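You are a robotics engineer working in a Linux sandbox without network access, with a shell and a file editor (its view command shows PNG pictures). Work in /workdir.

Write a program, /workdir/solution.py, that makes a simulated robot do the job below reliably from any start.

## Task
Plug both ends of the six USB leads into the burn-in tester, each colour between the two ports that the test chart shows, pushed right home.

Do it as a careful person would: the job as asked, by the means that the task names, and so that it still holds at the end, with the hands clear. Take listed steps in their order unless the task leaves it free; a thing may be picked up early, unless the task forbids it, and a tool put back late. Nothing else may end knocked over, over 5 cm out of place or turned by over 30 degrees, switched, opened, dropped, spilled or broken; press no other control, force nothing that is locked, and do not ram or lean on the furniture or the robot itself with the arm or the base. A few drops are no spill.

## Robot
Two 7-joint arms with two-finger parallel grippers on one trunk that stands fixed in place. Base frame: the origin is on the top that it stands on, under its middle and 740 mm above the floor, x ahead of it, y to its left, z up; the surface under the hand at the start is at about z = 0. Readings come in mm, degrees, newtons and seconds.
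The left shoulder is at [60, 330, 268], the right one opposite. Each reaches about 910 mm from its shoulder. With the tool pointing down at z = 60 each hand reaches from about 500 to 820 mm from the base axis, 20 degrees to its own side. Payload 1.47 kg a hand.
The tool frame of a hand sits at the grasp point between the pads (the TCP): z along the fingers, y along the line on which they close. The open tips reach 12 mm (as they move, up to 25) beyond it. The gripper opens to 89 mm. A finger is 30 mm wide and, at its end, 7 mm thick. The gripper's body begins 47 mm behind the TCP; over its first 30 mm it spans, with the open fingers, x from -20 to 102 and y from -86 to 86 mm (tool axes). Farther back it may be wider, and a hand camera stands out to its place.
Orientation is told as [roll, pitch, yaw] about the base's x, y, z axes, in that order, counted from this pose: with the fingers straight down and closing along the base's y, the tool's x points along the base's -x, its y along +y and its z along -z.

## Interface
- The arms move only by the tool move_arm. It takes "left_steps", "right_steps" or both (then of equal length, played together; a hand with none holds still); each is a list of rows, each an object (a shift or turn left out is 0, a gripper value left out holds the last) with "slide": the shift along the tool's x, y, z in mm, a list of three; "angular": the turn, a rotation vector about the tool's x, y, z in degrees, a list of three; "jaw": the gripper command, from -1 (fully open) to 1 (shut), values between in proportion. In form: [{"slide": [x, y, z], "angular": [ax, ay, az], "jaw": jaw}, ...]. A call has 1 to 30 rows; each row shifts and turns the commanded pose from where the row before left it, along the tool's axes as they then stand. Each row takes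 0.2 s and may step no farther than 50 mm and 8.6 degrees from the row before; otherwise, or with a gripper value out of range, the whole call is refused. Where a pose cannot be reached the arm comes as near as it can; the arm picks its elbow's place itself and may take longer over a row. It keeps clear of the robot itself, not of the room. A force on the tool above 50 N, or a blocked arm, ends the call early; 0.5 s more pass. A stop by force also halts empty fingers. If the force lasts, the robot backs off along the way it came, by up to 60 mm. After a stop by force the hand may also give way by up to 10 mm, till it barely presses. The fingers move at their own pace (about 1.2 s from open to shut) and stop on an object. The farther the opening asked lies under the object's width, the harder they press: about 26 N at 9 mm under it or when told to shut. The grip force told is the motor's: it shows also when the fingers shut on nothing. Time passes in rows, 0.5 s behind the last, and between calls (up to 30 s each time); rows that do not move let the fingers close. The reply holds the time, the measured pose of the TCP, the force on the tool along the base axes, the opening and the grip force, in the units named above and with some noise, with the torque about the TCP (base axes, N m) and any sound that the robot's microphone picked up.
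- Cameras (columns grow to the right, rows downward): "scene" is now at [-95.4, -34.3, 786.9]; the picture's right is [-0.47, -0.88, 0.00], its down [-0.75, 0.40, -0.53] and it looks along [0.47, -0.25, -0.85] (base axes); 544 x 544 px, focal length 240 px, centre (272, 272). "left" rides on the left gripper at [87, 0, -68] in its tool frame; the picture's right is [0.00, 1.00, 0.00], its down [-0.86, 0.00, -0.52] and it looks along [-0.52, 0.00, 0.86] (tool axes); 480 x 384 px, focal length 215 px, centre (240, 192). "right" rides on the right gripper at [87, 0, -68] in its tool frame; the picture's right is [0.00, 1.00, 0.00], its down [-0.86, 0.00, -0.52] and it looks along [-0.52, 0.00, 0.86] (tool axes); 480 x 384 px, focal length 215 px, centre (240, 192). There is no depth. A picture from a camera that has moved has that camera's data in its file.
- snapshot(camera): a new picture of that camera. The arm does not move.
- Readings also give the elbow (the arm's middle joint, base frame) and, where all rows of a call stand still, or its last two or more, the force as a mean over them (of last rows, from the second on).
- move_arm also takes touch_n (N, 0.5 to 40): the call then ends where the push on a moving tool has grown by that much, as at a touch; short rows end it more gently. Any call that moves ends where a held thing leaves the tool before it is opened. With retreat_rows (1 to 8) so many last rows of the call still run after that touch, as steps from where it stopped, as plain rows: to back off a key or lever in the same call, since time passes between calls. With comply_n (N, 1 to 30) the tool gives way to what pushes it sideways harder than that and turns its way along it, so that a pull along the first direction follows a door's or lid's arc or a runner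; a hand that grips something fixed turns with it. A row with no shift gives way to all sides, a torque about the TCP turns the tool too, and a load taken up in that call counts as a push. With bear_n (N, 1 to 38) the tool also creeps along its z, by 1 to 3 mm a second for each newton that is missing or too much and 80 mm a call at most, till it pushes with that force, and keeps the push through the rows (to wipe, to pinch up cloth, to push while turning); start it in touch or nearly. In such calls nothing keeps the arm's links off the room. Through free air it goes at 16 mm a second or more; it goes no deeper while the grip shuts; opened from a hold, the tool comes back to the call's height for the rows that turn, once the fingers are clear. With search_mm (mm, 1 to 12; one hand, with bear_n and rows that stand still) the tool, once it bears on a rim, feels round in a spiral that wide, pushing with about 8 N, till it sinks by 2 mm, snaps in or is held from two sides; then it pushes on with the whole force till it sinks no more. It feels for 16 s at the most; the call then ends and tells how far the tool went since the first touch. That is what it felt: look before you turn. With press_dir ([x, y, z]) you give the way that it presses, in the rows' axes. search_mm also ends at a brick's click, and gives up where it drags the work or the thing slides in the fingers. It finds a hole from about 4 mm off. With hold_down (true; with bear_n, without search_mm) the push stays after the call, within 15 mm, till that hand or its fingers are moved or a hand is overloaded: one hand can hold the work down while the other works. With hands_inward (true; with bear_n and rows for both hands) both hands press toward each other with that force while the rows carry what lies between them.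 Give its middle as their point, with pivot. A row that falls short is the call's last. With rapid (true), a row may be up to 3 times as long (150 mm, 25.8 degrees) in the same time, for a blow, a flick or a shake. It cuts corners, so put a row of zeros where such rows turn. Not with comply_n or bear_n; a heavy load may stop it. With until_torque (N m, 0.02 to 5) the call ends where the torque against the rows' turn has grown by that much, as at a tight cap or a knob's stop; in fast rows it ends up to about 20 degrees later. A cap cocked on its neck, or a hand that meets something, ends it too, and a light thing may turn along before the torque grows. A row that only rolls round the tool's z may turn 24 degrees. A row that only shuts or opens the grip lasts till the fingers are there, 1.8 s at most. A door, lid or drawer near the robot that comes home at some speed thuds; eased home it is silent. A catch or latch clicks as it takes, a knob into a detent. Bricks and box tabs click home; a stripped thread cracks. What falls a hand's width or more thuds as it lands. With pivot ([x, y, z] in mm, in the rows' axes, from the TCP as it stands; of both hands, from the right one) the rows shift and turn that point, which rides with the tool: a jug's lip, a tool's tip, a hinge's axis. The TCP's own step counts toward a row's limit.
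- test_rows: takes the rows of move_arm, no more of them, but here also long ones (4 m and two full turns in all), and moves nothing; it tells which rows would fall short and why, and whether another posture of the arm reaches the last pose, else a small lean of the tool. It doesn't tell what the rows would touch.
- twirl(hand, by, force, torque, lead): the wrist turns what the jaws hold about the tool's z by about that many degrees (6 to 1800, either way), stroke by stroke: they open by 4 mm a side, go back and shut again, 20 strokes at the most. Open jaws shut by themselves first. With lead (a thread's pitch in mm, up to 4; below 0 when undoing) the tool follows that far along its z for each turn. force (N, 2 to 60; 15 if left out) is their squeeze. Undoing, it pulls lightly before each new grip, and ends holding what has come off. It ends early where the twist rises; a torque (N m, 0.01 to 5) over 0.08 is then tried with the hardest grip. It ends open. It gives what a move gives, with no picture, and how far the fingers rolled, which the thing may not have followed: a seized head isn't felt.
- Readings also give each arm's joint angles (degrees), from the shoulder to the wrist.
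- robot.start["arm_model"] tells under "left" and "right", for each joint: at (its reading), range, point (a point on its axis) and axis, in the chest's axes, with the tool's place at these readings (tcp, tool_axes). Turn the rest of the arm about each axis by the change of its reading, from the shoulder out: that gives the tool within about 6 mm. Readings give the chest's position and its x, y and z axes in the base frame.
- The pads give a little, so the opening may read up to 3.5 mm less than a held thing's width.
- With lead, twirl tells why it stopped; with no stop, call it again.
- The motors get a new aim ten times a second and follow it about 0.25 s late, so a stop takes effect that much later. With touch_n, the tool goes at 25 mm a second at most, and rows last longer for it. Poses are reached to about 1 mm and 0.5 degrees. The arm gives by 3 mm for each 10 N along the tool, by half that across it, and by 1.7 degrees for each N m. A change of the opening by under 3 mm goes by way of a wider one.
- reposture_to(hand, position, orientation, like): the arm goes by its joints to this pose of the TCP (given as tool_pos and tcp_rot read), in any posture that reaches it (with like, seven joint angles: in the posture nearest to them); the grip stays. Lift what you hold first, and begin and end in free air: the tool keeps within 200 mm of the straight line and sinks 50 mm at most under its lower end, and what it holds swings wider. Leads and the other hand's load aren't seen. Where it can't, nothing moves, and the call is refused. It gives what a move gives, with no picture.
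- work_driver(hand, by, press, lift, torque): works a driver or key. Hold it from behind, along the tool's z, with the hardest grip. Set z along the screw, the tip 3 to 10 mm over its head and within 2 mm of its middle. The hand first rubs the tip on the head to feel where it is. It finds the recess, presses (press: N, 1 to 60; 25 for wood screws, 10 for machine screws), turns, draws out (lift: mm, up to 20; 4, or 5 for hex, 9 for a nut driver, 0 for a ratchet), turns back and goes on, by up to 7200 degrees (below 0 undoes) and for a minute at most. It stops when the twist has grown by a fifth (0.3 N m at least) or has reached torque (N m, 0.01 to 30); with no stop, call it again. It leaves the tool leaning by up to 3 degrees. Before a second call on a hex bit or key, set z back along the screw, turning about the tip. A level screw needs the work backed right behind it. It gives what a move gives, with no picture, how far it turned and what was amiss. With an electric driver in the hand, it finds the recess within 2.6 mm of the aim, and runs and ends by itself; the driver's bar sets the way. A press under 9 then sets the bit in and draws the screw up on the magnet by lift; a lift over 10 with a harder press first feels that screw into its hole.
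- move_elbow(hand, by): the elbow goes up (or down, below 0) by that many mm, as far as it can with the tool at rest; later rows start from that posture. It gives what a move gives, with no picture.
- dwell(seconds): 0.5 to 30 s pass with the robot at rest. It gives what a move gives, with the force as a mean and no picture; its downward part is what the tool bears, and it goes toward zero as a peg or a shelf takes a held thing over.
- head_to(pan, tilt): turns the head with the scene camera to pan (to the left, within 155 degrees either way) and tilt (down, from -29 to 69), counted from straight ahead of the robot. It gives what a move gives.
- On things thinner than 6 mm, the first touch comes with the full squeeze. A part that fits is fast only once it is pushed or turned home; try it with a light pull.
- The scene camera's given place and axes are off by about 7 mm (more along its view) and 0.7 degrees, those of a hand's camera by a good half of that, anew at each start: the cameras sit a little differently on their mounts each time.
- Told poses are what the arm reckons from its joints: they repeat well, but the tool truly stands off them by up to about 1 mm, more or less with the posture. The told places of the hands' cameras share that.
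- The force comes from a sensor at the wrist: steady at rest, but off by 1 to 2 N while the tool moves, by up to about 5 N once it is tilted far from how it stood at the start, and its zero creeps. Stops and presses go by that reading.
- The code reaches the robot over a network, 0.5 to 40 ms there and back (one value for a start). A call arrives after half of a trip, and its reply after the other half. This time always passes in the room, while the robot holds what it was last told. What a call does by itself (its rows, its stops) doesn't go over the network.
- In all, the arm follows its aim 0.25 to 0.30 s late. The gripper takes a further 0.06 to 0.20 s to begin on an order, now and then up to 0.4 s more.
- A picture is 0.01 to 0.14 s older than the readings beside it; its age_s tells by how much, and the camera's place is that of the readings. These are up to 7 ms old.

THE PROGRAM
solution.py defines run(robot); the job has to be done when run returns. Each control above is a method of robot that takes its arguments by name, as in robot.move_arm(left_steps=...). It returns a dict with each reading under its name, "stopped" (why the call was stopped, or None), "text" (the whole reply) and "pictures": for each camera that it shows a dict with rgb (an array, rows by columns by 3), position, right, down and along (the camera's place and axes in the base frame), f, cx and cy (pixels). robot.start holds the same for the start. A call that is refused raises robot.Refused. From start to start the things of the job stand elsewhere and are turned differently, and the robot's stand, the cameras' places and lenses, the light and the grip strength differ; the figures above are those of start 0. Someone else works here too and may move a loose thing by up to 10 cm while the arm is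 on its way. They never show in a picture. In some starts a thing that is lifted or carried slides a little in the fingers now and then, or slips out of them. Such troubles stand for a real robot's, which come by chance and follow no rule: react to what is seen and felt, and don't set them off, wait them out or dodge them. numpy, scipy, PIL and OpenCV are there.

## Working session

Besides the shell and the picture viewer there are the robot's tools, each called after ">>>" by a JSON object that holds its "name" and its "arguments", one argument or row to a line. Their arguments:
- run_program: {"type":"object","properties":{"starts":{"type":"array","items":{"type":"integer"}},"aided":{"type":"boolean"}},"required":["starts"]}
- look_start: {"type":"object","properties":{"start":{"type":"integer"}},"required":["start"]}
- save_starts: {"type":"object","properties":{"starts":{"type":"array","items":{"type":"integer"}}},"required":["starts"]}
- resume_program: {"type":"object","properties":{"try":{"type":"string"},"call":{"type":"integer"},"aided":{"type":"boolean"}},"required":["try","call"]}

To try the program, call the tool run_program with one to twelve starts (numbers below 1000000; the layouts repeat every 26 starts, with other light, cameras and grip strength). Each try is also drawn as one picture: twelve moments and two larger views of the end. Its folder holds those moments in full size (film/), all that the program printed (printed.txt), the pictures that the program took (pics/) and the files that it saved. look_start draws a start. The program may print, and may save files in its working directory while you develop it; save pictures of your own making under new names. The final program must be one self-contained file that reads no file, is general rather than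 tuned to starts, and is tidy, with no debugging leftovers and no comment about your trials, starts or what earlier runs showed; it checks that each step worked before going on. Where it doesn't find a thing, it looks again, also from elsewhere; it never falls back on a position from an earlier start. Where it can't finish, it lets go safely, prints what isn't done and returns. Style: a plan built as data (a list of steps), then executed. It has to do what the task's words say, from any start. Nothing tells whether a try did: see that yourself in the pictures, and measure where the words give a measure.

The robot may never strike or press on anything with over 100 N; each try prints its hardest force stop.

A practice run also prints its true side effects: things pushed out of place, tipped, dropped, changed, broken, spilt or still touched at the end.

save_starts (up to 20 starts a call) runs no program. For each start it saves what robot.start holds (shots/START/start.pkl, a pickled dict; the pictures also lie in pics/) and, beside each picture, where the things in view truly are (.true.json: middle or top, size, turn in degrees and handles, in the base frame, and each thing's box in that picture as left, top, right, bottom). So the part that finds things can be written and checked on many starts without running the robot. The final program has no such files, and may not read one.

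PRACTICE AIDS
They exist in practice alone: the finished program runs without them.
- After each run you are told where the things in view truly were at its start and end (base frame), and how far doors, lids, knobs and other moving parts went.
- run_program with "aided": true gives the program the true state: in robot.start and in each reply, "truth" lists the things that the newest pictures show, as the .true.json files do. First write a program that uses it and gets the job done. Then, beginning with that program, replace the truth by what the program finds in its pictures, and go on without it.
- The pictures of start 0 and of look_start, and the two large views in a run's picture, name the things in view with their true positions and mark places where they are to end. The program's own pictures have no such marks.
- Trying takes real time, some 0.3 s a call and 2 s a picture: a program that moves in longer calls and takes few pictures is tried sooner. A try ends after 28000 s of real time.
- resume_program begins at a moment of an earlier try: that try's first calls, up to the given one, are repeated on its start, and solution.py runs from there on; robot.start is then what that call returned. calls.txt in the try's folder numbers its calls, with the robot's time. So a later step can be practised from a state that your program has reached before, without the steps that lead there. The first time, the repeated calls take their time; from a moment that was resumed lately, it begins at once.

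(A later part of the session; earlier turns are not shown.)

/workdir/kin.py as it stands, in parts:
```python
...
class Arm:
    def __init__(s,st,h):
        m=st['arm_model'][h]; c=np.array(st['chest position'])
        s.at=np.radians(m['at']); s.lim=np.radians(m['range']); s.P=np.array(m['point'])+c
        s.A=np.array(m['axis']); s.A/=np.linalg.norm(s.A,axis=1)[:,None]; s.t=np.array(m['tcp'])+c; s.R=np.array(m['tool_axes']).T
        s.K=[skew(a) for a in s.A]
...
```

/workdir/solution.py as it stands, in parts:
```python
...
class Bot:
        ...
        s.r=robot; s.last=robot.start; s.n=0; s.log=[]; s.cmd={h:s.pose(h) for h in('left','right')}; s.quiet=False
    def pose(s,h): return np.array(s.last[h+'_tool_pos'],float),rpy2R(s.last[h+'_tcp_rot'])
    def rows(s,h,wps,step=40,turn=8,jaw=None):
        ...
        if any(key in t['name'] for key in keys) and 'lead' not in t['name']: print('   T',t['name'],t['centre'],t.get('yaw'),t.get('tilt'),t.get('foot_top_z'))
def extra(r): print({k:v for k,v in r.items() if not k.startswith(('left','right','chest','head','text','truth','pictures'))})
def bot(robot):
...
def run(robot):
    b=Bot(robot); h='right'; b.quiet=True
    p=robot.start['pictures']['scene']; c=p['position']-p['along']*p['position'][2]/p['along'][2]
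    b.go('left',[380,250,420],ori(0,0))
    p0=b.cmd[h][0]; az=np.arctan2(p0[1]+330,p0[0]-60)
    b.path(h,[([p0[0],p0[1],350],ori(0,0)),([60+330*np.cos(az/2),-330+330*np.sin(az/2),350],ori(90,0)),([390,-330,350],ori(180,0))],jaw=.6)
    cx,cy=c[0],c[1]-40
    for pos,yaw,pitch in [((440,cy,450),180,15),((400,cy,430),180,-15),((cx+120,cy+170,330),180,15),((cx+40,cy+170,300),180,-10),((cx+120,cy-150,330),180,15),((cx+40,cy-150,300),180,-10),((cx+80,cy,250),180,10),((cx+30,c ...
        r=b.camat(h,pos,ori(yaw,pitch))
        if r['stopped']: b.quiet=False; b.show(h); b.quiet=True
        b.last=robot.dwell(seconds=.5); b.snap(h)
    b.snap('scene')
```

View /workdir/tmp/a.png

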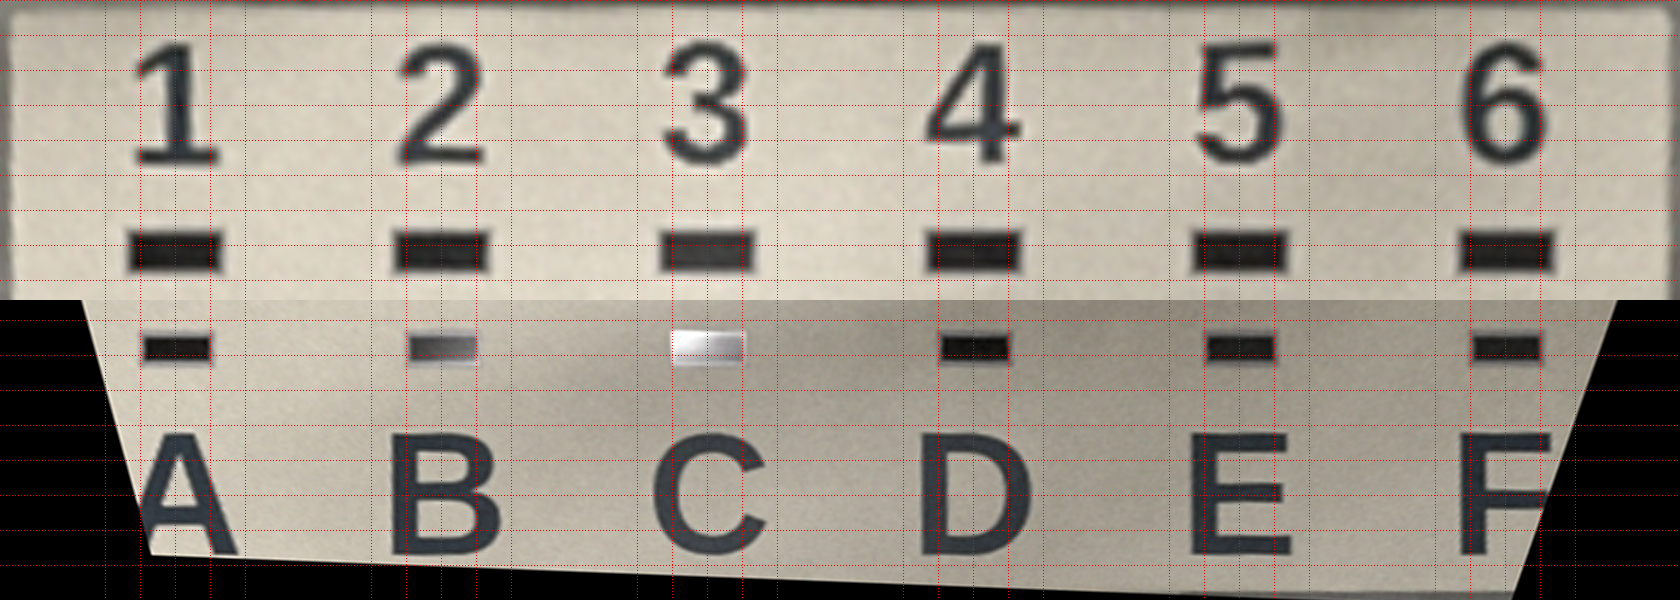

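```bash
cd /workdir; mkdir -p src; cat > src/p1_base.py <<'E'
"""Plugs the six USB leads into the burn-in tester as the test chart shows.

The right arm does the work. Lengths are in mm, in the base frame unless said otherwise.
"""
from dataclasses import dataclass, field

import cv2
import numpy as np
from scipy import ndimage, sparse
from scipy.optimize import least_squares, linear_sum_assignment
from scipy.sparse.csgraph import dijkstra
from scipy.spatial.transform import Rotation

cv2.setNumThreads(1)

X, Y, Z = np.eye(3)
COLOURS = ("red", "yellow", "green", "blue", "white", "black")


@dataclass(frozen=True)
class Kind:
    """One of a lead's two plugs, and the row of ports that takes it."""
    name: str
    body: tuple    # length, width, thickness of the moulding
    shell: tuple   # the same of the metal end
    row: float     # the row's place across the tester
    labels: str


WIDE = Kind("wide", (23.0, 16.0, 8.4), (12.0, 12.0, 4.5), 24.0, "123456")
SLIM = Kind("slim", (21.0, 12.0, 7.0), (8.0, 8.4, 2.6), -24.0, "ABCDEF")
CABLE_LENGTH = 240.0
CABLE_RADIUS = 2.0
TESTER_SIZE = np.array([240.0, 120.0, 50.0])
PORT_COLUMNS = np.arange(6) * 38.0 - 95.0
CHART_SIZE = (420.0, 300.0)
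CHART_LEAN = np.radians(30.0)
FINGER_REACH = 25.7        # of the nearly shut fingers, beyond the TCP
FINGER_HALF_WIDTH = 15.0
CAMERA_PLACE = np.array([86.3, 0.0, -66.4])    # in the tool frame


class Trouble(Exception):
    """A step did not work out; the text says why."""


# ---------------------------------------------------------------- geometry

def unit(v):
    v = np.asarray(v, float)
    return v / np.maximum(np.linalg.norm(v, axis=-1, keepdims=True), 1e-9)


def norm(v):
    return np.linalg.norm(v, axis=-1)


def turn(axis, degrees):
    return Rotation.from_rotvec(np.asarray(axis) * np.radians(degrees)).as_matrix()


def rotvec(matrix):
    return Rotation.from_matrix(matrix).as_rotvec()


def heading(v):
    return float(np.degrees(np.arctan2(v[1], v[0])))


def toward(degrees):
    return np.array([np.cos(np.radians(degrees)), np.sin(np.radians(degrees)), 0.0])


def wrap(degrees):
    return (degrees + 180.0) % 360.0 - 180.0


def box_distance(points, low, high):
    """Signed distance from points to an axis-aligned box."""
    d = np.maximum(np.asarray(low) - points, points - np.asarray(high))
    return norm(np.maximum(d, 0)) + np.minimum(d.max(-1), 0)


class Pose:
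    """A frame: its origin p and its axes, the columns of R."""

    def __init__(self, p=(0, 0, 0), R=np.eye(3)):
        self.p, self.R = np.array(p, float), np.array(R, float)

    def __matmul__(self, other):
        return Pose(self.out(other.p), self.R @ other.R)

    def out(self, points):
        return np.asarray(points, float) @ self.R.T + self.p

    def into(self, points):
        return (np.asarray(points, float) - self.p) @ self.R

    def inverse(self):
        return Pose(-self.p @ self.R, self.R.T)

    def shifted(self, by):
        return Pose(self.p + by, self.R)

    def nudged(self, six):
        """Shifted (mm) and turned (degrees) along its own axes."""
        return self @ Pose(six[:3], Rotation.from_rotvec(np.radians(six[3:])).as_matrix())

    def gap(self, other):
        """Distance (mm) and angle (degrees) to another pose."""
        return float(norm(other.p - self.p)), float(np.degrees(norm(rotvec(self.R.T @ other.R))))

    def steps_to(self, other, mm, degrees):
        """Evenly spaced poses on the straight way to another pose, ending with it."""
        far, angle = self.gap(other)
        parts = np.linspace(0, 1, max(1, int(np.ceil(max(far / mm, angle / degrees)))) + 1)[1:]
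        turns = Rotation.from_rotvec(np.outer(parts, rotvec(self.R.T @ other.R))).as_matrix()
        return [Pose(self.p + k * (other.p - self.p), self.R @ t) for k, t in zip(parts, turns)]


def subdivide(start, waypoints, mm, degrees):
    poses = [start]
    for pose in waypoints:
        poses += poses[-1].steps_to(pose, mm, degrees)
    return poses[1:]


def hand_axes(facing, lean=0.0):
    """Tool axes with the camera's side, and the tips by `lean` degrees, toward the heading `facing`."""
    return turn(Z, facing) @ turn(Y, -lean) @ np.diag([1.0, -1.0, -1.0])


class View:
    """A picture with the pose of its camera (x right, y down, z along the sight)."""

    def __init__(self, picture, shift=np.zeros(3), mount=np.zeros(6)):
        self.rgb = np.asarray(picture["rgb"], np.float32)
        self.f, self.centre = picture["f"], np.array([picture["cx"], picture["cy"]]) - 0.5
        axes = np.column_stack([picture["right"], picture["down"], picture["along"]])
        self.told = Pose(picture["position"] + shift, Rotation.from_matrix(axes).as_matrix())
        self.pose = self.told.nudged(mount)
        self.free = np.ones(self.rgb.shape[:2], np.float32)    # 0 where the hand hides the scene

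    def project(self, points):
        local = self.pose.into(points)
        return self.centre + self.f * local[..., :2] / np.maximum(local[..., 2:], 1.0)

    def ray(self, pixels):
        flat = (np.asarray(pixels, float) - self.centre) / self.f
        return unit(np.concatenate([flat, np.ones_like(flat[..., :1])], -1) @ self.pose.R.T)

    def at_height(self, pixels, z):
        ray = self.ray(pixels)
        return self.pose.p + ray * (z - self.pose.p[2]) / np.minimum(ray[..., 2:], -1e-3)

    def sample(self, points, image=None):
        """The picture's (or a like-sized image's) values at a 2-D array of points."""
        pixels = np.clip(self.project(points), -99, 9999).astype(np.float32)
        return cv2.remap(self.rgb if image is None else image, pixels, None, cv2.INTER_LINEAR)

    def shows(self, points):
        return self.sample(points, self.free) > 0.99


def grid(xs, ys, z=0.0):
    """Points laid out as an image: columns along xs, rows along ys."""
    x, y = np.meshgrid(xs, ys)
    return np.dstack([x, y, np.full_like(x, z, dtype=float)])


E
cat > src/p2_kin.py <<'E'
# ---------------------------------------------------------------- the arm's shape and the room

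# Balls that cover the arm: link, the joint they are measured from, offset with all joints at zero, radius.
ARM_BALLS = (
    (1, 1, (0, -10, 0), 52), (1, 1, (0, 35, 0), 52), (2, 1, (0, 85, 0), 52), (2, 1, (0, 85, 70), 48),
    (2, 1, (0, 55, 140), 52), (2, 1, (0, 0, 180), 52), (3, 1, (15, 0, 240), 50), (3, 3, (0, 15, 0), 50),
    (3, 3, (0, -35, 0), 50), (4, 3, (0, -88, 0), 48), (4, 3, (-35, -88, 60), 45), (4, 3, (-70, -70, 120), 52),
    (4, 3, (-77, -10, 140), 52), (5, 3, (-77, 0, 200), 46), (5, 5, (0, -35, -75), 50), (5, 5, (0, -55, 0), 42),
    (6, 5, (0, 0, 0), 44), (6, 5, (-76, 0, -20), 44), (6, 5, (-76, 0, 40), 42), (6, 5, (-76, 0, 90), 42))
SHOULDER_BALLS, WRIST_BALLS = slice(0, 7), slice(14, None)
FINGER_BALLS = 12


def hand_balls(opening):
    """Rows of centre (tool frame), radius and wanted margin of balls that cover the hand; the fingers come last."""
    half = opening / 2
    balls = [(0, 0, -112, 40, 4), (60, 0, -100, 12, 4)]
    for s in (-1, 1):
        balls += [(0, s * 20, -68, 23, 4), (0, s * (38 + 0.7 * half), -57, 19, 4), (0, s * (36 + 0.7 * half), -82, 20, 4),
                  (87, s * 8, -62, 17, 5), (87, s * 8, -76, 17, 5), (6, s * (half + 13), -32, 13, 2), (-6, s * (half + 13), -32, 13, 2)]
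    for s in (-1, 1):
        for t in (-1, 1):
            balls += [(t * 12, s * (half + 3.5), 22.5, 4, 1), (t * 9, s * (half + 7), 4, 8, 1), (t * 9, s * (half + 7), -13, 8, 1)]
    return np.array(balls, float)


@dataclass
class Room:
    """What the arm has to keep clear of, as far as it has been seen."""
    wall_y: float            # the wall on the right
    clutter_y: float         # where the neighbouring workplace begins, on the left
    floor: float = 0.0       # nothing goes lower
    chart: Pose = None       # x along its foot, y up its face
    tester: Pose = None      # middle of its top, x along the rows, y toward the numbers
    plugged: list = field(default_factory=list)    # places of the filled ports on the tester

    def distance(self, points, loops):
        """From points to the nearest thing that stands on the bench or beside it."""
        x, y, z = np.moveaxis(points, -1, 0)
        found = [y - self.wall_y,
                 box_distance(points, (100, self.clutter_y + 8, -50), (900, 2000, 85)),
                 box_distance(points, (-400, self.clutter_y + 170, -50), (900, 2000, 900))]
        if self.chart is not None:
            local = self.chart.into(points)
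            found.append(box_distance(local, (-CHART_SIZE[0] / 2, -99, -130), (CHART_SIZE[0] / 2, CHART_SIZE[1] + 5, 0)))
            found.append(box_distance(local, (-900, -99, -130), (self.chart.p[1] - self.clutter_y - 50, CHART_SIZE[1] + 5, 15)))
            found.append(self.chart.p[0] + 215 - x)
        if self.tester is not None:
            local = self.tester.into(points)
            found.append(box_distance(local, TESTER_SIZE * (-0.5, -0.5, -2), TESTER_SIZE * (0.5, 0.5, 0)))
            found += [box_distance(local, (u - 8, v - 4, -9), (u + 8, v + 4, 27)) for u, v in self.plugged]
            if loops and self.plugged:
                columns = [u for u, _ in self.plugged]
                found.append(box_distance(local, (min(columns) - 25, -50, -9), (max(columns) + 25, 50, 135)))
        return np.minimum.reduce(found)


class Kinematics:
    """The right arm's model. Postures are rows of seven angles in radians."""

    def __init__(self, start):
        model, chest = start["arm_model"]["right"], np.array(start["chest position"])
        self.limits = np.radians(model["range"]).T
        self._set(np.array(model["point"]) + chest, unit(model["axis"]), np.array(model["tcp"]) + chest,
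                  Rotation.from_matrix(np.array(model["tool_axes"]).T).as_matrix())
        p, R, points, axes, _ = self.forward(-np.radians([model["at"]]))
        self._set(points[0], axes[0], p[0], R[0])
        self.base = self.points[0] * (1, 1, 0)
        self.random = np.random.default_rng(0)

    def _set(self, points, axes, tcp, tool_axes):
        self.points, self.axes, self.tcp, self.tool_axes = points, axes, tcp, tool_axes
        self.skews = [np.cross(np.eye(3), a) for a in axes]

    def forward(self, q):
        """The tool's place and axes, the joints' points and axes, and each link's motion."""
        R, t = np.tile(np.eye(3), (len(q), 1, 1)), np.zeros((len(q), 3))
        sin, versin = np.sin(q)[..., None, None], 1 - np.cos(q)[..., None, None]
        points, axes, links = [], [], []
        for i, K in enumerate(self.skews):
            points.append(R @ self.points[i] + t)
            axes.append(R @ self.axes[i])
            R = R @ (np.eye(3) + sin[:, i] * K + versin[:, i] * (K @ K))
            t = points[-1] - R @ self.points[i]
            links.append((R, t))
        return R @ self.tcp + t, R @ self.tool_axes, np.stack(points, 1), np.stack(axes, 1), links

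    def pose(self, q):
        p, R = self.forward(q[None])[:2]
        return Pose(p[0], R[0])

    def solve(self, q, pose, rounds):
        """Moves postures to a pose by the least joint motion, as the arm does; also gives how far each stays off."""
        for k in range(rounds + 1):
            p, R, points, axes, _ = self.forward(q)
            error = np.hstack([(pose.p - p) / 300, rotvec(pose.R @ R.transpose(0, 2, 1))])
            if k == rounds:
                return q, norm(error) * 300
            Jt = np.concatenate([np.cross(axes, p[:, None] - points) / 300, axes], 2)
            step = (Jt @ np.linalg.solve(Jt.transpose(0, 2, 1) @ Jt + 2e-4 * np.eye(6), error[..., None]))[..., 0]
            q = np.clip(q + step / np.maximum(1, norm(step) / 0.7)[:, None], *self.limits)

    def postures(self, pose, near, count=60):
        """Different postures that reach a pose, elbow up."""
        seeds = self.random.uniform(np.radians([-130, -70, -130, 60, -170, -70, -170]),
                                    np.radians([130, 70, 130, 170, 170, 120, 170]), (count, 7))
        seeds[0] = near
        seeds[1:8] = near + self.random.normal(0, 0.4, (7, 7))
        q, miss = self.solve(np.clip(seeds, *self.limits), pose, 22)
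        return q[miss < 0.5]

    def clearance(self, q, room, opening, loops=False):
        """How much room each posture has left beyond the wanted margins (below 0: too little)."""
        p, R, _, _, links = self.forward(q)
        hand = hand_balls(opening)
        arm = [links[link - 1][0] @ (self.points[joint] + offset) + links[link - 1][1] for link, joint, offset, _ in ARM_BALLS]
        centres = np.concatenate([np.stack(arm, 1), hand[:, :3] @ R.transpose(0, 2, 1) + p[:, None]], 1)
        radii = np.r_[[ball[3] for ball in ARM_BALLS], hand[:, 3]]
        padded = radii + np.r_[[0] * 4, [14] * (len(ARM_BALLS) - 7), [6] * 3, hand[:, 4]]
        outer, outer_radii = centres[:, WRIST_BALLS], radii[WRIST_BALLS]
        column = np.dstack([outer[..., :2] - self.base[:2], np.maximum(outer[..., 2] - self.points[0][2], 0)])
        among = norm(outer[:, :, None] - centres[:, None, SHOULDER_BALLS]) - radii[SHOULDER_BALLS]
        above = centres[..., 2] - room.floor - padded
        found = [room.distance(centres, loops) - padded,
                 above - 25 if loops else above[:, :-FINGER_BALLS],
                 norm(column) - outer_radii - 64,
                 among.min(2) - outer_radii - 10,
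                 box_distance(centres, (-110, -25, 0), (-25, 25, 900)) - padded - 10,
                 box_distance(centres, (-60, -45, 0), (45, 45, 130)) - padded - 5]
        return np.minimum.reduce([d.min(1) for d in found])

    def slack(self, q):
        """Degrees to the nearest joint limit."""
        return np.degrees(np.minimum(q - self.limits[0], self.limits[1] - q).min(-1))

    def follow(self, q, start, waypoints, room, opening, loops=False):
        """Plays a way from each of some postures. Gives the last postures and a grade: below 0 it fails."""
        trail, grade = [q], np.full(len(q), 30.0)
        for pose in subdivide(start, waypoints, 30, 8):
            q, miss = self.solve(q, pose, 2)
            jump = np.degrees(np.abs(q - trail[-1]).max(1))
            grade = np.minimum.reduce([grade, 30 - 15 * miss, 38 - jump, self.slack(q) - 4])
            trail.append(q)
            if grade.max() < 0:
                return q, grade
        alive = grade >= 0
        trail = np.stack(trail[1:])[:, alive]
        clear = self.clearance(trail.reshape(-1, 7), room, opening, loops).reshape(trail.shape[:2]).min(0)
        grade[alive] = np.where(clear < 0, clear, 0.7 * grade[alive] + 0.3 * np.minimum(clear, 30))
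        return q, grade

    def best_posture(self, way, near, room, opening, loops=False):
        """The posture in which to begin a way, and its grade; None if there is none."""
        q = self.postures(way[0], near)
        if len(q):
            q = q[self.clearance(q, room, opening, loops) >= 0]
        if not len(q):
            return None
        grade = self.follow(q, way[0], way, room, opening, loops)[1]
        best = np.argmax(np.where(grade >= 0, np.minimum(grade, 18) - 2.5 * norm(q - near), -np.inf))
        return (q[best], grade[best]) if grade[best] >= 0 else None

    def route(self, start, goal, room, opening):
        """Postures that lead from one posture to another through free air, or None."""
        least = min(0.0, self.clearance(np.array([start, goal]), room, opening, True).min()) - 0.5

        def free(a, b):
            line = np.linspace(a, b, 2 + int(np.abs(b - a).max() / 0.06))
            return self.clearance(line, room, opening, True).min() >= least and \
                (least > -2 or self.clearance(line, room, opening).min() >= -4)

        if free(start, goal):
            return [goal]
        trees = [[[start]], [[goal]]]
        for k in range(500):
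            grown, other = trees[k % 2], trees[1 - k % 2]
            aim = start + self.random.random() * (goal - start) + self.random.normal(0, 0.25 + k / 400, 7)
            aim = np.clip(aim, self.limits[0] + 0.1, self.limits[1] - 0.1)
            branch = min(grown, key=lambda path: norm(path[-1] - aim))
            aim = branch[-1] + (aim - branch[-1]) * min(1, self.random.uniform(0.3, 2) / norm(aim - branch[-1]))
            if not free(branch[-1], aim):
                continue
            grown.append(branch + [aim])
            facing = min(other, key=lambda path: norm(path[-1] - aim))
            if free(aim, facing[-1]):
                path = grown[-1] + facing[::-1]
                path, short = path[::-1] if k % 2 else path, []
                while len(path) > 1:
                    path = path[next(i for i in range(len(path) - 1, 0, -1) if i == 1 or free(path[0], path[i])):]
                    short.append(path[0])
                return short
        return None


E
cat > src/p3_arm.py <<'E'
# ---------------------------------------------------------------- moving the arm

TOOL_AT_ZERO = np.diag([-1.0, 1.0, -1.0])


def read_pose(reply, side):
    return Pose(reply[side + "_tool_pos"], Rotation.from_euler("xyz", reply[side + "_tcp_rot"], degrees=True).as_matrix() @ TOOL_AT_ZERO)


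def rows_along(start, poses):
    return [{"slide": a.into(b.p).tolist(), "angular": np.degrees(rotvec(a.R.T @ b.R)).tolist()}
            for a, b in zip([start] + poses, poses)]


class Arm:
    """The right arm with its gripper and camera."""

    def __init__(self, robot, room):
        self.robot, self.room, self.reply = robot, room, robot.start
        self.model = Kinematics(robot.start)
        self.aim = self.pose    # the commanded pose
        self.camera_shift = self.pose.out(CAMERA_PLACE) - robot.start["pictures"]["right"]["position"]
        self.mount = np.zeros(6)    # how the camera sits off its told pose
        self.heard = []

    @property
    def pose(self):
        return read_pose(self.reply, "right")

    @property
    def posture(self):
        return np.radians(self.reply["right_joint angles"])

    @property
    def opening(self):
        return self.reply["right_width"]

    @property
    def force(self):
        return np.array(self.reply.get("right_mean force", self.reply["right_wrist_force"]))

    def _note(self, reply):
        self.reply = reply
        if reply.get("heard"):
            self.heard.append(str(reply["heard"]))
        return reply["stopped"]

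    def move(self, *waypoints, mm=35.0, degrees=8.0, touch=None, settle=0):
        """Goes straight through the waypoints at so many mm and degrees a row. Tells whether a touch ended it."""
        poses = subdivide(self.aim, waypoints, mm, degrees) + [waypoints[-1]] * settle
        options = {} if touch is None else {"touch_n": touch}
        for i in range(0, len(poses), 30):
            part = poses[i:i + 30]
            stopped = self._note(self.robot.move_arm(right_steps=rows_along(self.aim, part), **options))
            if stopped and "as much as was asked" in stopped:
                here = self.pose
                self.aim = min([self.aim] + subdivide(self.aim, part, 0.25, 0.25), key=lambda pose: np.hypot(*pose.gap(here)))
                return True
            self.aim = part[-1]
            far, angle = self.aim.gap(self.pose)
            if stopped or far > 6 + 0.4 * norm(self.force) or angle > 5:
                self.aim = self.pose
                raise Trouble(f"the arm fell short of its way ({stopped or 'out of reach'})")
        return False

    def shift(self, by, **options):
        return self.move(self.aim.shifted(by), **options)

    def press(self, direction, newtons, rows=6, **options):
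        """Bears in a direction with a force; the commanded pose is then unknown until `relax`."""
        return self._note(self.robot.move_arm(right_steps=[{}] * rows, bear_n=newtons,
                                              press_dir=(direction @ self.pose.R).tolist(), **options))

    def grip(self, opening):
        self._note(self.robot.move_arm(right_steps=[{"jaw": float(np.clip(1 - opening / 44.5, -1, 1))}]))
        return self.opening

    def rest(self, seconds=0.5):
        self._note(self.robot.dwell(seconds=seconds))

    def can_move(self, *waypoints, loops=False):
        return self.model.follow(self.posture[None], self.aim, waypoints, self.room, self.opening, loops)[1][0] >= 0

    def take_posture(self, goal):
        """Goes to a posture by the joints, round the things of the room."""
        route = self.model.route(self.posture, goal, self.room, self.opening)
        if route is None:
            raise Trouble("no free way for the arm")
        for corner in route:
            start = self.posture
            for q in np.linspace(start, corner, 2 + int(np.abs(corner - start)[:6].max() / 0.8))[1:]:
                pose = self.model.pose(q)
                angles = Rotation.from_matrix(pose.R @ TOOL_AT_ZERO).as_euler("xyz", degrees=True)
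                try:
                    stopped = self._note(self.robot.reposture_to(hand="right", position=pose.p.tolist(),
                                                                 orientation=angles.tolist(), like=np.degrees(q).tolist()))
                except self.robot.Refused as refusal:
                    raise Trouble(f"the arm cannot change its posture ({refusal})")
                self.aim = self.pose if stopped else pose
                if stopped:
                    raise Trouble(f"the arm was stopped ({stopped})")

    def go(self, pose, then=(), loops=True):
        """Goes to a pose in free air, in a posture from which it can go on through the poses `then`."""
        q, grade = self.model.follow(self.posture[None], self.aim, [pose], self.room, self.opening, loops)
        if grade[0] >= 0 and then:
            grade = self.model.follow(q, pose, then, self.room, self.opening)[1] - 8
        if grade[0] < 0:
            found = self.model.best_posture([pose, *then], self.posture, self.room, self.opening, loops and not then)
            if found is None:
                raise Trouble("the arm cannot get there")
            self.take_posture(found[0])
        self.move(pose, mm=48, settle=2)

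    def look(self):
        view = View(self.robot.snapshot(camera="right")["pictures"]["right"], self.camera_shift, self.mount)
        half = self.opening / 2
        for s in (-1, 1):
            for near, far, low, high, x in ((-1.5, 9, 5, 28, 17), (-1.5, 16, -25, 12, 17), (-1.5, 22, -45, -17, 21), (10, 75, -55, -26, 18)):
                corners = [(a, s * (half + b), c) for a in (-x, x) for b in (near, far) for c in (low, high)]
                cv2.fillConvexPoly(view.free, cv2.convexHull(view.project(self.pose.out(corners)).astype(np.int32)), 0)
        view.free[335:] = 0
        return view


E
cat > src/p4_tester.py <<'E'
# ---------------------------------------------------------------- seeing the tester, the chart and the bench

# The strokes of the tester's labels, about each label's middle.
GLYPHS = {
    "1": ([(-4.5, 4.8), (0.3, 7.3), (0.3, -7)], [(-4.2, -7.1), (4.8, -7.1)]),
    "2": ([(-4.2, 4.7), (-2.7, 7), (0, 7.6), (3, 6.8), (4, 4.2), (2.7, 1.2), (-3, -3.5), (-4.7, -7), (4.7, -7)],),
    "3": ([(-4.2, 5), (-2.5, 7.2), (0, 7.6), (3, 6.8), (3.8, 4.2), (2.5, 1.5), (-0.8, 0.4), (2.8, -0.7), (4.2, -3.5),
           (3, -6.5), (0, -7.3), (-3, -6.6), (-4.5, -4.3)],),
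    "4": ([(2.5, -7), (2.5, 7.3), (1.6, 7.3), (-5.3, -3.5), (5.5, -3.5)],),
    "5": ([(4, 7.4), (-3.6, 7.4), (-4.1, 0.8), (0.5, 1.8), (3.5, 0.5), (4.5, -2.5), (3.3, -6.2), (0, -7.3), (-3, -6.6), (-4.3, -4.6)],),
    "6": ([(3.8, 5.5), (2.5, 7.2), (0, 7.6), (-3, 6), (-4.3, 1), (-4, -4), (-2.3, -6.7), (0, -7.3), (3, -6.2), (4.2, -2.8),
           (3.2, 0.5), (0.3, 1.6), (-3.8, -0.8)],),
    "A": ([(-5.8, -7), (-0.1, 7.3), (1.2, 7.3), (6.8, -7)], [(-3.5, -2.7), (4.5, -2.7)]),
    "B": ([(-5.2, 0.3), (3, 0.3), (5.3, 2), (5.7, 4.5), (4.5, 6.7), (2, 7.5), (-5.2, 7.5), (-5.2, -7.1), (3, -7.1), (5.7, -6),
           (6.6, -3.4), (5.6, -0.8), (3, 0.3)],),
    "C": ([(6.3, 4.8), (4.2, 7), (0.7, 7.7), (-3, 6.7), (-5.5, 3.8), (-6.2, 0), (-5.5, -3.6), (-3, -6.4), (0.7, -7.3),
           (4.3, -6.5), (6.6, -4)],),
    "D": ([(-5.5, 7.4), (-5.5, -7.1), (0.5, -7.1), (3.8, -6), (5.9, -3.3), (6.5, 0.2), (5.9, 3.6), (3.8, 6.3), (0.5, 7.4), (-5.5, 7.4)],),
    "E": ([(5.5, 7.4), (-5, 7.4), (-5, -7.1), (6, -7.1)], [(-5, 0.3), (4.8, 0.3)]),
    "F": ([(5.2, 7.4), (-4.5, 7.4), (-4.5, -7)], [(-4.5, -0.6), (4.9, -0.6)]),
}
LABEL_ROW = 45.0


def face_grid(scale, margin=0.0):
    """Points of the tester's top, `scale` to the mm."""
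    half = TESTER_SIZE[:2] / 2 + margin
    return grid(np.arange(-half[0], half[0] + 1e-6, 1 / scale), np.arange(-half[1], half[1] + 1e-6, 1 / scale))


def draw_face(scale, blur):
    """The ink on the tester's top, on `face_grid(scale)`."""
    fine = 8
    ink = np.zeros((int(TESTER_SIZE[1]) * fine + 1, int(TESTER_SIZE[0]) * fine + 1), np.uint8)

    def pixels(points):
        return np.round((np.array(points) + TESTER_SIZE[:2] / 2) * fine).astype(np.int32)

    for kind in (WIDE, SLIM):
        half = np.array(kind.shell[1:]) / 2 + 0.6
        for u, label in zip(PORT_COLUMNS, kind.labels):
            strokes = [pixels(np.array(stroke) + (u, np.sign(kind.row) * LABEL_ROW)) for stroke in GLYPHS[label]]
            cv2.polylines(ink, strokes, False, 255, int(3.1 * fine))
            cv2.rectangle(ink, pixels((u, kind.row) - half).tolist(), pixels((u, kind.row) + half).tolist(), 255, -1)
    every = int(round(fine / scale))
    return np.ascontiguousarray(cv2.GaussianBlur(ink.astype(np.float32) / 255, (0, 0), blur * fine)[::every, ::every])


COARSE_FACE, FINE_FACE = draw_face(0.5, 2.0), draw_face(2, 0.6)


def inkiness(rgb, size):
    """0 on a plain ground and toward 1 on dark marks narrower than `size` pixels."""
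    light = rgb.max(2)
    ground = cv2.morphologyEx(cv2.blur(light, (3, 3)), cv2.MORPH_CLOSE, np.ones((size, size), np.uint8))
    return np.clip(1 - (light + 8) / (ground + 8), 0, 1)


def peak(scores):
    """The best score and its column and row, to a fraction of a pixel."""
    _, best, _, (c, r) = cv2.minMaxLoc(scores)
    place = np.array([c, r], float)
    if 0 < c < scores.shape[1] - 1 and 0 < r < scores.shape[0] - 1:
        for axis, (a, b) in enumerate(((scores[r, c - 1], scores[r, c + 1]), (scores[r - 1, c], scores[r + 1, c]))):
            place[axis] += 0.5 * (b - a) / max(2 * best - a - b, 1e-6)
    return best, place


def search_tester(view, centre, reach, headings):
    """The tester's rough pose within reach of a place, and how well it matches (0 to 1)."""
    span = np.arange(-reach - 130, reach + 130.1, 2.0)
    points = grid(span + centre[0], span + centre[1], TESTER_SIZE[2])
    ink = cv2.GaussianBlur(inkiness(view.sample(points), 7) * cv2.erode(view.sample(points, view.free), np.ones((5, 5))), (0, 0), 0.8)
    middle, found = (len(span) - 1) / 2, []
    for angle in headings:
        turned = cv2.warpAffine(ink, cv2.getRotationMatrix2D((middle, middle), float(angle), 1), ink.shape)
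        turned[::7, ::7] += 0.05    # keeps blank stretches from matching by chance
        score, place = peak(cv2.matchTemplate(turned, COARSE_FACE, cv2.TM_CCOEFF_NORMED))
        offset = turn(Z, angle) @ np.r_[(place - middle) * 2 + TESTER_SIZE[:2] / 2, 0]
        found.append((Pose(offset + (centre[0], centre[1], TESTER_SIZE[2]), turn(Z, angle)), score))
    return max(found, key=lambda pair: pair[1])


def match_marks(view, tester, reach):
    """Labels and ports found within reach of where they should be: their places on the tester and their pixels."""
    scale, margin = 2, 12
    points = tester.out(face_grid(scale, margin))
    ink, shown = inkiness(view.sample(points), 19), view.shows(points)
    places, pixels = [], []
    for u in PORT_COLUMNS:
        for v, half_u, half_v in ((LABEL_ROW, 11, 11), (-LABEL_ROW, 11, 11), (WIDE.row, 10, 6), (SLIM.row, 9, 5)):
            c, r = int((u - half_u + 120) * scale), int((v - half_v + 60) * scale)
            w, h, spare = 2 * half_u * scale + 1, 2 * half_v * scale + 1, reach * scale
            c1, r1 = c + margin * scale, r + margin * scale
            if not shown[r1:r1 + h, c1:c1 + w].all():
                continue
            window = ink[r1 - spare:r1 + h + spare, c1 - spare:c1 + w + spare]
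            score, place = peak(cv2.matchTemplate(window, FINE_FACE[r:r + h, c:c + w], cv2.TM_CCOEFF_NORMED))
            if score > (0.78 if half_v > 10 else 0.88) and np.abs(place - spare).max() < spare and window.max() > 0.3:
                places.append((u, v, 0.0))
                pixels.append(view.project(tester.out(np.r_[(u, v) + (place - spare) / scale, 0])))
    return np.reshape(places, (-1, 3)), np.reshape(pixels, (-1, 2))


def fit_tester(views, tester, mount=None):
    """Refines the tester's pose on its marks, and the camera's mount with it if one is given.

    Gives the pose, the mount and the number of marks that agree.
    """
    free_mount, agree = mount is not None, 0
    for reach in (8, 3):
        marks = [match_marks(view, tester, reach) for view in views]
        if sum(len(places) for places, _ in marks) < 4:
            return tester, mount, 0

        def misses(x):
            pose = tester.nudged(x[:6])
            if free_mount:
                for view in views:
                    view.pose = view.told.nudged(x[6:])
            return np.concatenate([view.project(pose.out(places)) - pixels for view, (places, pixels) in zip(views, marks)])

        def residuals(x):
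            pose = tester.nudged(x[:6])
            upright = np.r_[(pose.p[2] - TESTER_SIZE[2] - 0.3) / 0.8, pose.R[:2, 2] / 0.006]
            return np.r_[misses(x).ravel() / 0.3, upright, x[6:] / np.repeat([4.0, 0.5], 3)[:len(x) - 6]]

        x = least_squares(residuals, np.r_[np.zeros(6), mount if free_mount else []], loss="soft_l1", f_scale=1.5).x
        agree = int((norm(misses(x)) < 1.2).sum())
        tester, mount = tester.nudged(x[:6]), x[6:] if free_mount else None
    return tester, mount, agree


E
cat > build.sh <<'E'
#!/bin/bash
# build.sh [extra files]: concatenates src parts
cd /workdir; cat src/p*.py > lib.py; cat src/p*.py "$@" > solution.py
E
chmod +x build.sh; ./build.sh; cat > t_tester.py <<'E'
from lib import *
import pickle,time
R=[]
for s in (1,3,4,6,9):
    L=pickle.load(open(f'runs/009_start{s}/log.pkl','rb'))[:9]
    V=[View(d['pictures']['right']) for d in L]
    for v in V: v.free[215:,170:310]=0; v.free[290:]=0
    t=time.time(); T,sc=search_tester(V[0],(350,-330),250,np.arange(-180,180,4)); t1=time.time()
    T2,m,n=fit_tester(V,T,np.zeros(6))
    print(s,np.round(T.p),heading(T.R[:,0]),round(sc,2),'|',np.round(T2.p,1),round(heading(T2.R[:,0]),1),np.round(T2.R[:2,2],3),np.round(m,2),n,'%.1f %.1f'%(t1-t,time.time()-t1))
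    out=[]
    for v in V:
        pl,px=match_marks(v,T2,3)
        if len(pl):
            e=T2.into(v.at_height(px,T2.out(pl)[:,2:]))-pl; out.append((len(pl),*np.round(e.mean(0)[:2],2).tolist(),round(float(e.std(0)[:2].mean()),2)))
            if len(pl)>15: R+= [np.r_[a[:2],b[:2]] for a,b in zip(pl,e-e.mean(0))]
    print(out)
R=np.array(R)
for v in (45,24,-24,-45): print(v,[np.round(np.median(R[(R[:,0]==u)&(R[:,1]==v),2:],0),2).tolist() for u in PORT_COLUMNS])
E
python3 t_tester.py
```

```text
1 [ 348. -295.   50.] -59.99999999999999 0.61 | [ 352.5 -297.    48.6] -58.1 [0.003 0.001] [ 3.18  0.53 -7.91  0.54 -0.26  0.09] 144 0.3 0.5
[(19, -0.08, 0.07, 0.11), (14, 0.18, -0.12, 0.14), (17, 0.14, 0.01, 0.14), (15, -0.18, 0.17, 0.19), (21, -0.0, 0.1, 0.12), (10, 0.1, -0.01, 0.09), (16, -0.2, -0.07, 0.13), (17, 0.13, 0.01, 0.17), (15, -0.05, -0.1, 0.15)]
3 [ 407. -369.   50.] -92.0 0.89 | [ 402.  -368.7   50.5] -91.5 [-0.017  0.003] [ 0.78  1.74  2.28 -0.39 -0.   -0.18] 127 0.2 0.4
[(21, 0.07, -0.1, 0.18), (22, 0.0, 0.11, 0.23), (10, -0.13, -0.1, 0.21), (12, 0.12, -0.03, 0.16), (18, -0.02, 0.06, 0.12), (17, -0.03, -0.13, 0.15), (10, -0.21, 0.14, 0.17), (17, 0.03, 0.06, 0.2)]
4 [ 249. -445.   50.] -88.0 0.46 | [ 247.3 -448.7   50.5] -89.6 [0.001 0.001] [ 3.46  1.58  5.07 -0.08  0.26  0.14] 136 0.2 0.4
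[(6, 0.19, 0.3, 0.16), (24, -0.1, 0.09, 0.16), (23, 0.04, -0.06, 0.19), (8, -0.04, 0.02, 0.2), (22, -0.11, -0.03, 0.11), (7, 0.09, -0.09, 0.06), (21, 0.07, 0.02, 0.15), (11, -0.18, -0.04, 0.17), (14, -0.0, 0.1, 0.12)]
6 [ 296. -372.   50.] -88.0 0.65 | [ 294.4 -371.2   49.4] -88.1 [0.003 0.003] [-0.12  0.46  9.47 -0.11 -0.09 -0.07] 128 0.2 0.4
[(12, -0.1, -0.12, 0.13), (24, -0.33, 0.06, 0.17), (23, 0.1, -0.07, 0.19), (20, 0.18, 0.12, 0.12), (22, 0.07, 0.04, 0.14), (15, -0.06, -0.15, 0.17), (12, -0.14, 0.06, 0.12)]
9 [ 287. -159.   50.] -92.0 0.68 | [ 284.6 -162.5   50.5] -92.6 [-0.001  0.   ] [ 2.38  0.56 -0.47 -0.32  0.14 -0.02] 139 0.2 0.4
[(13, -0.13, -0.16, 0.15), (24, 0.21, 0.08, 0.14), (18, -0.03, 0.15, 0.19), (17, 0.0, 0.05, 0.17), (20, -0.2, -0.08, 0.15), (10, -0.11, -0.16, 0.14), (15, 0.17, 0.19, 0.18), (16, -0.04, -0.08, 0.21), (6, -0.28, -0.0, 0.09)]
45 [[0.24, 0.07], [0.16, -0.17], [-0.02, -0.05], [-0.06, 0.09], [-0.04, 0.01], [-0.25, 0.04]]
24 [[-0.07, -0.08], [0.01, -0.05], [0.15, -0.07], [0.15, -0.04], [0.15, 0.0], [0.19, 0.02]]
-24 [[0.06, -0.12], [0.15, -0.09], [0.12, -0.04], [0.16, -0.04], [0.18, 0.01], [0.2, 0.03]]
-45 [[-0.41, 0.01], [-0.38, 0.05], [-0.21, 0.01], [-0.17, 0.07], [-0.18, 0.14], [-0.06, 0.14]]
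```

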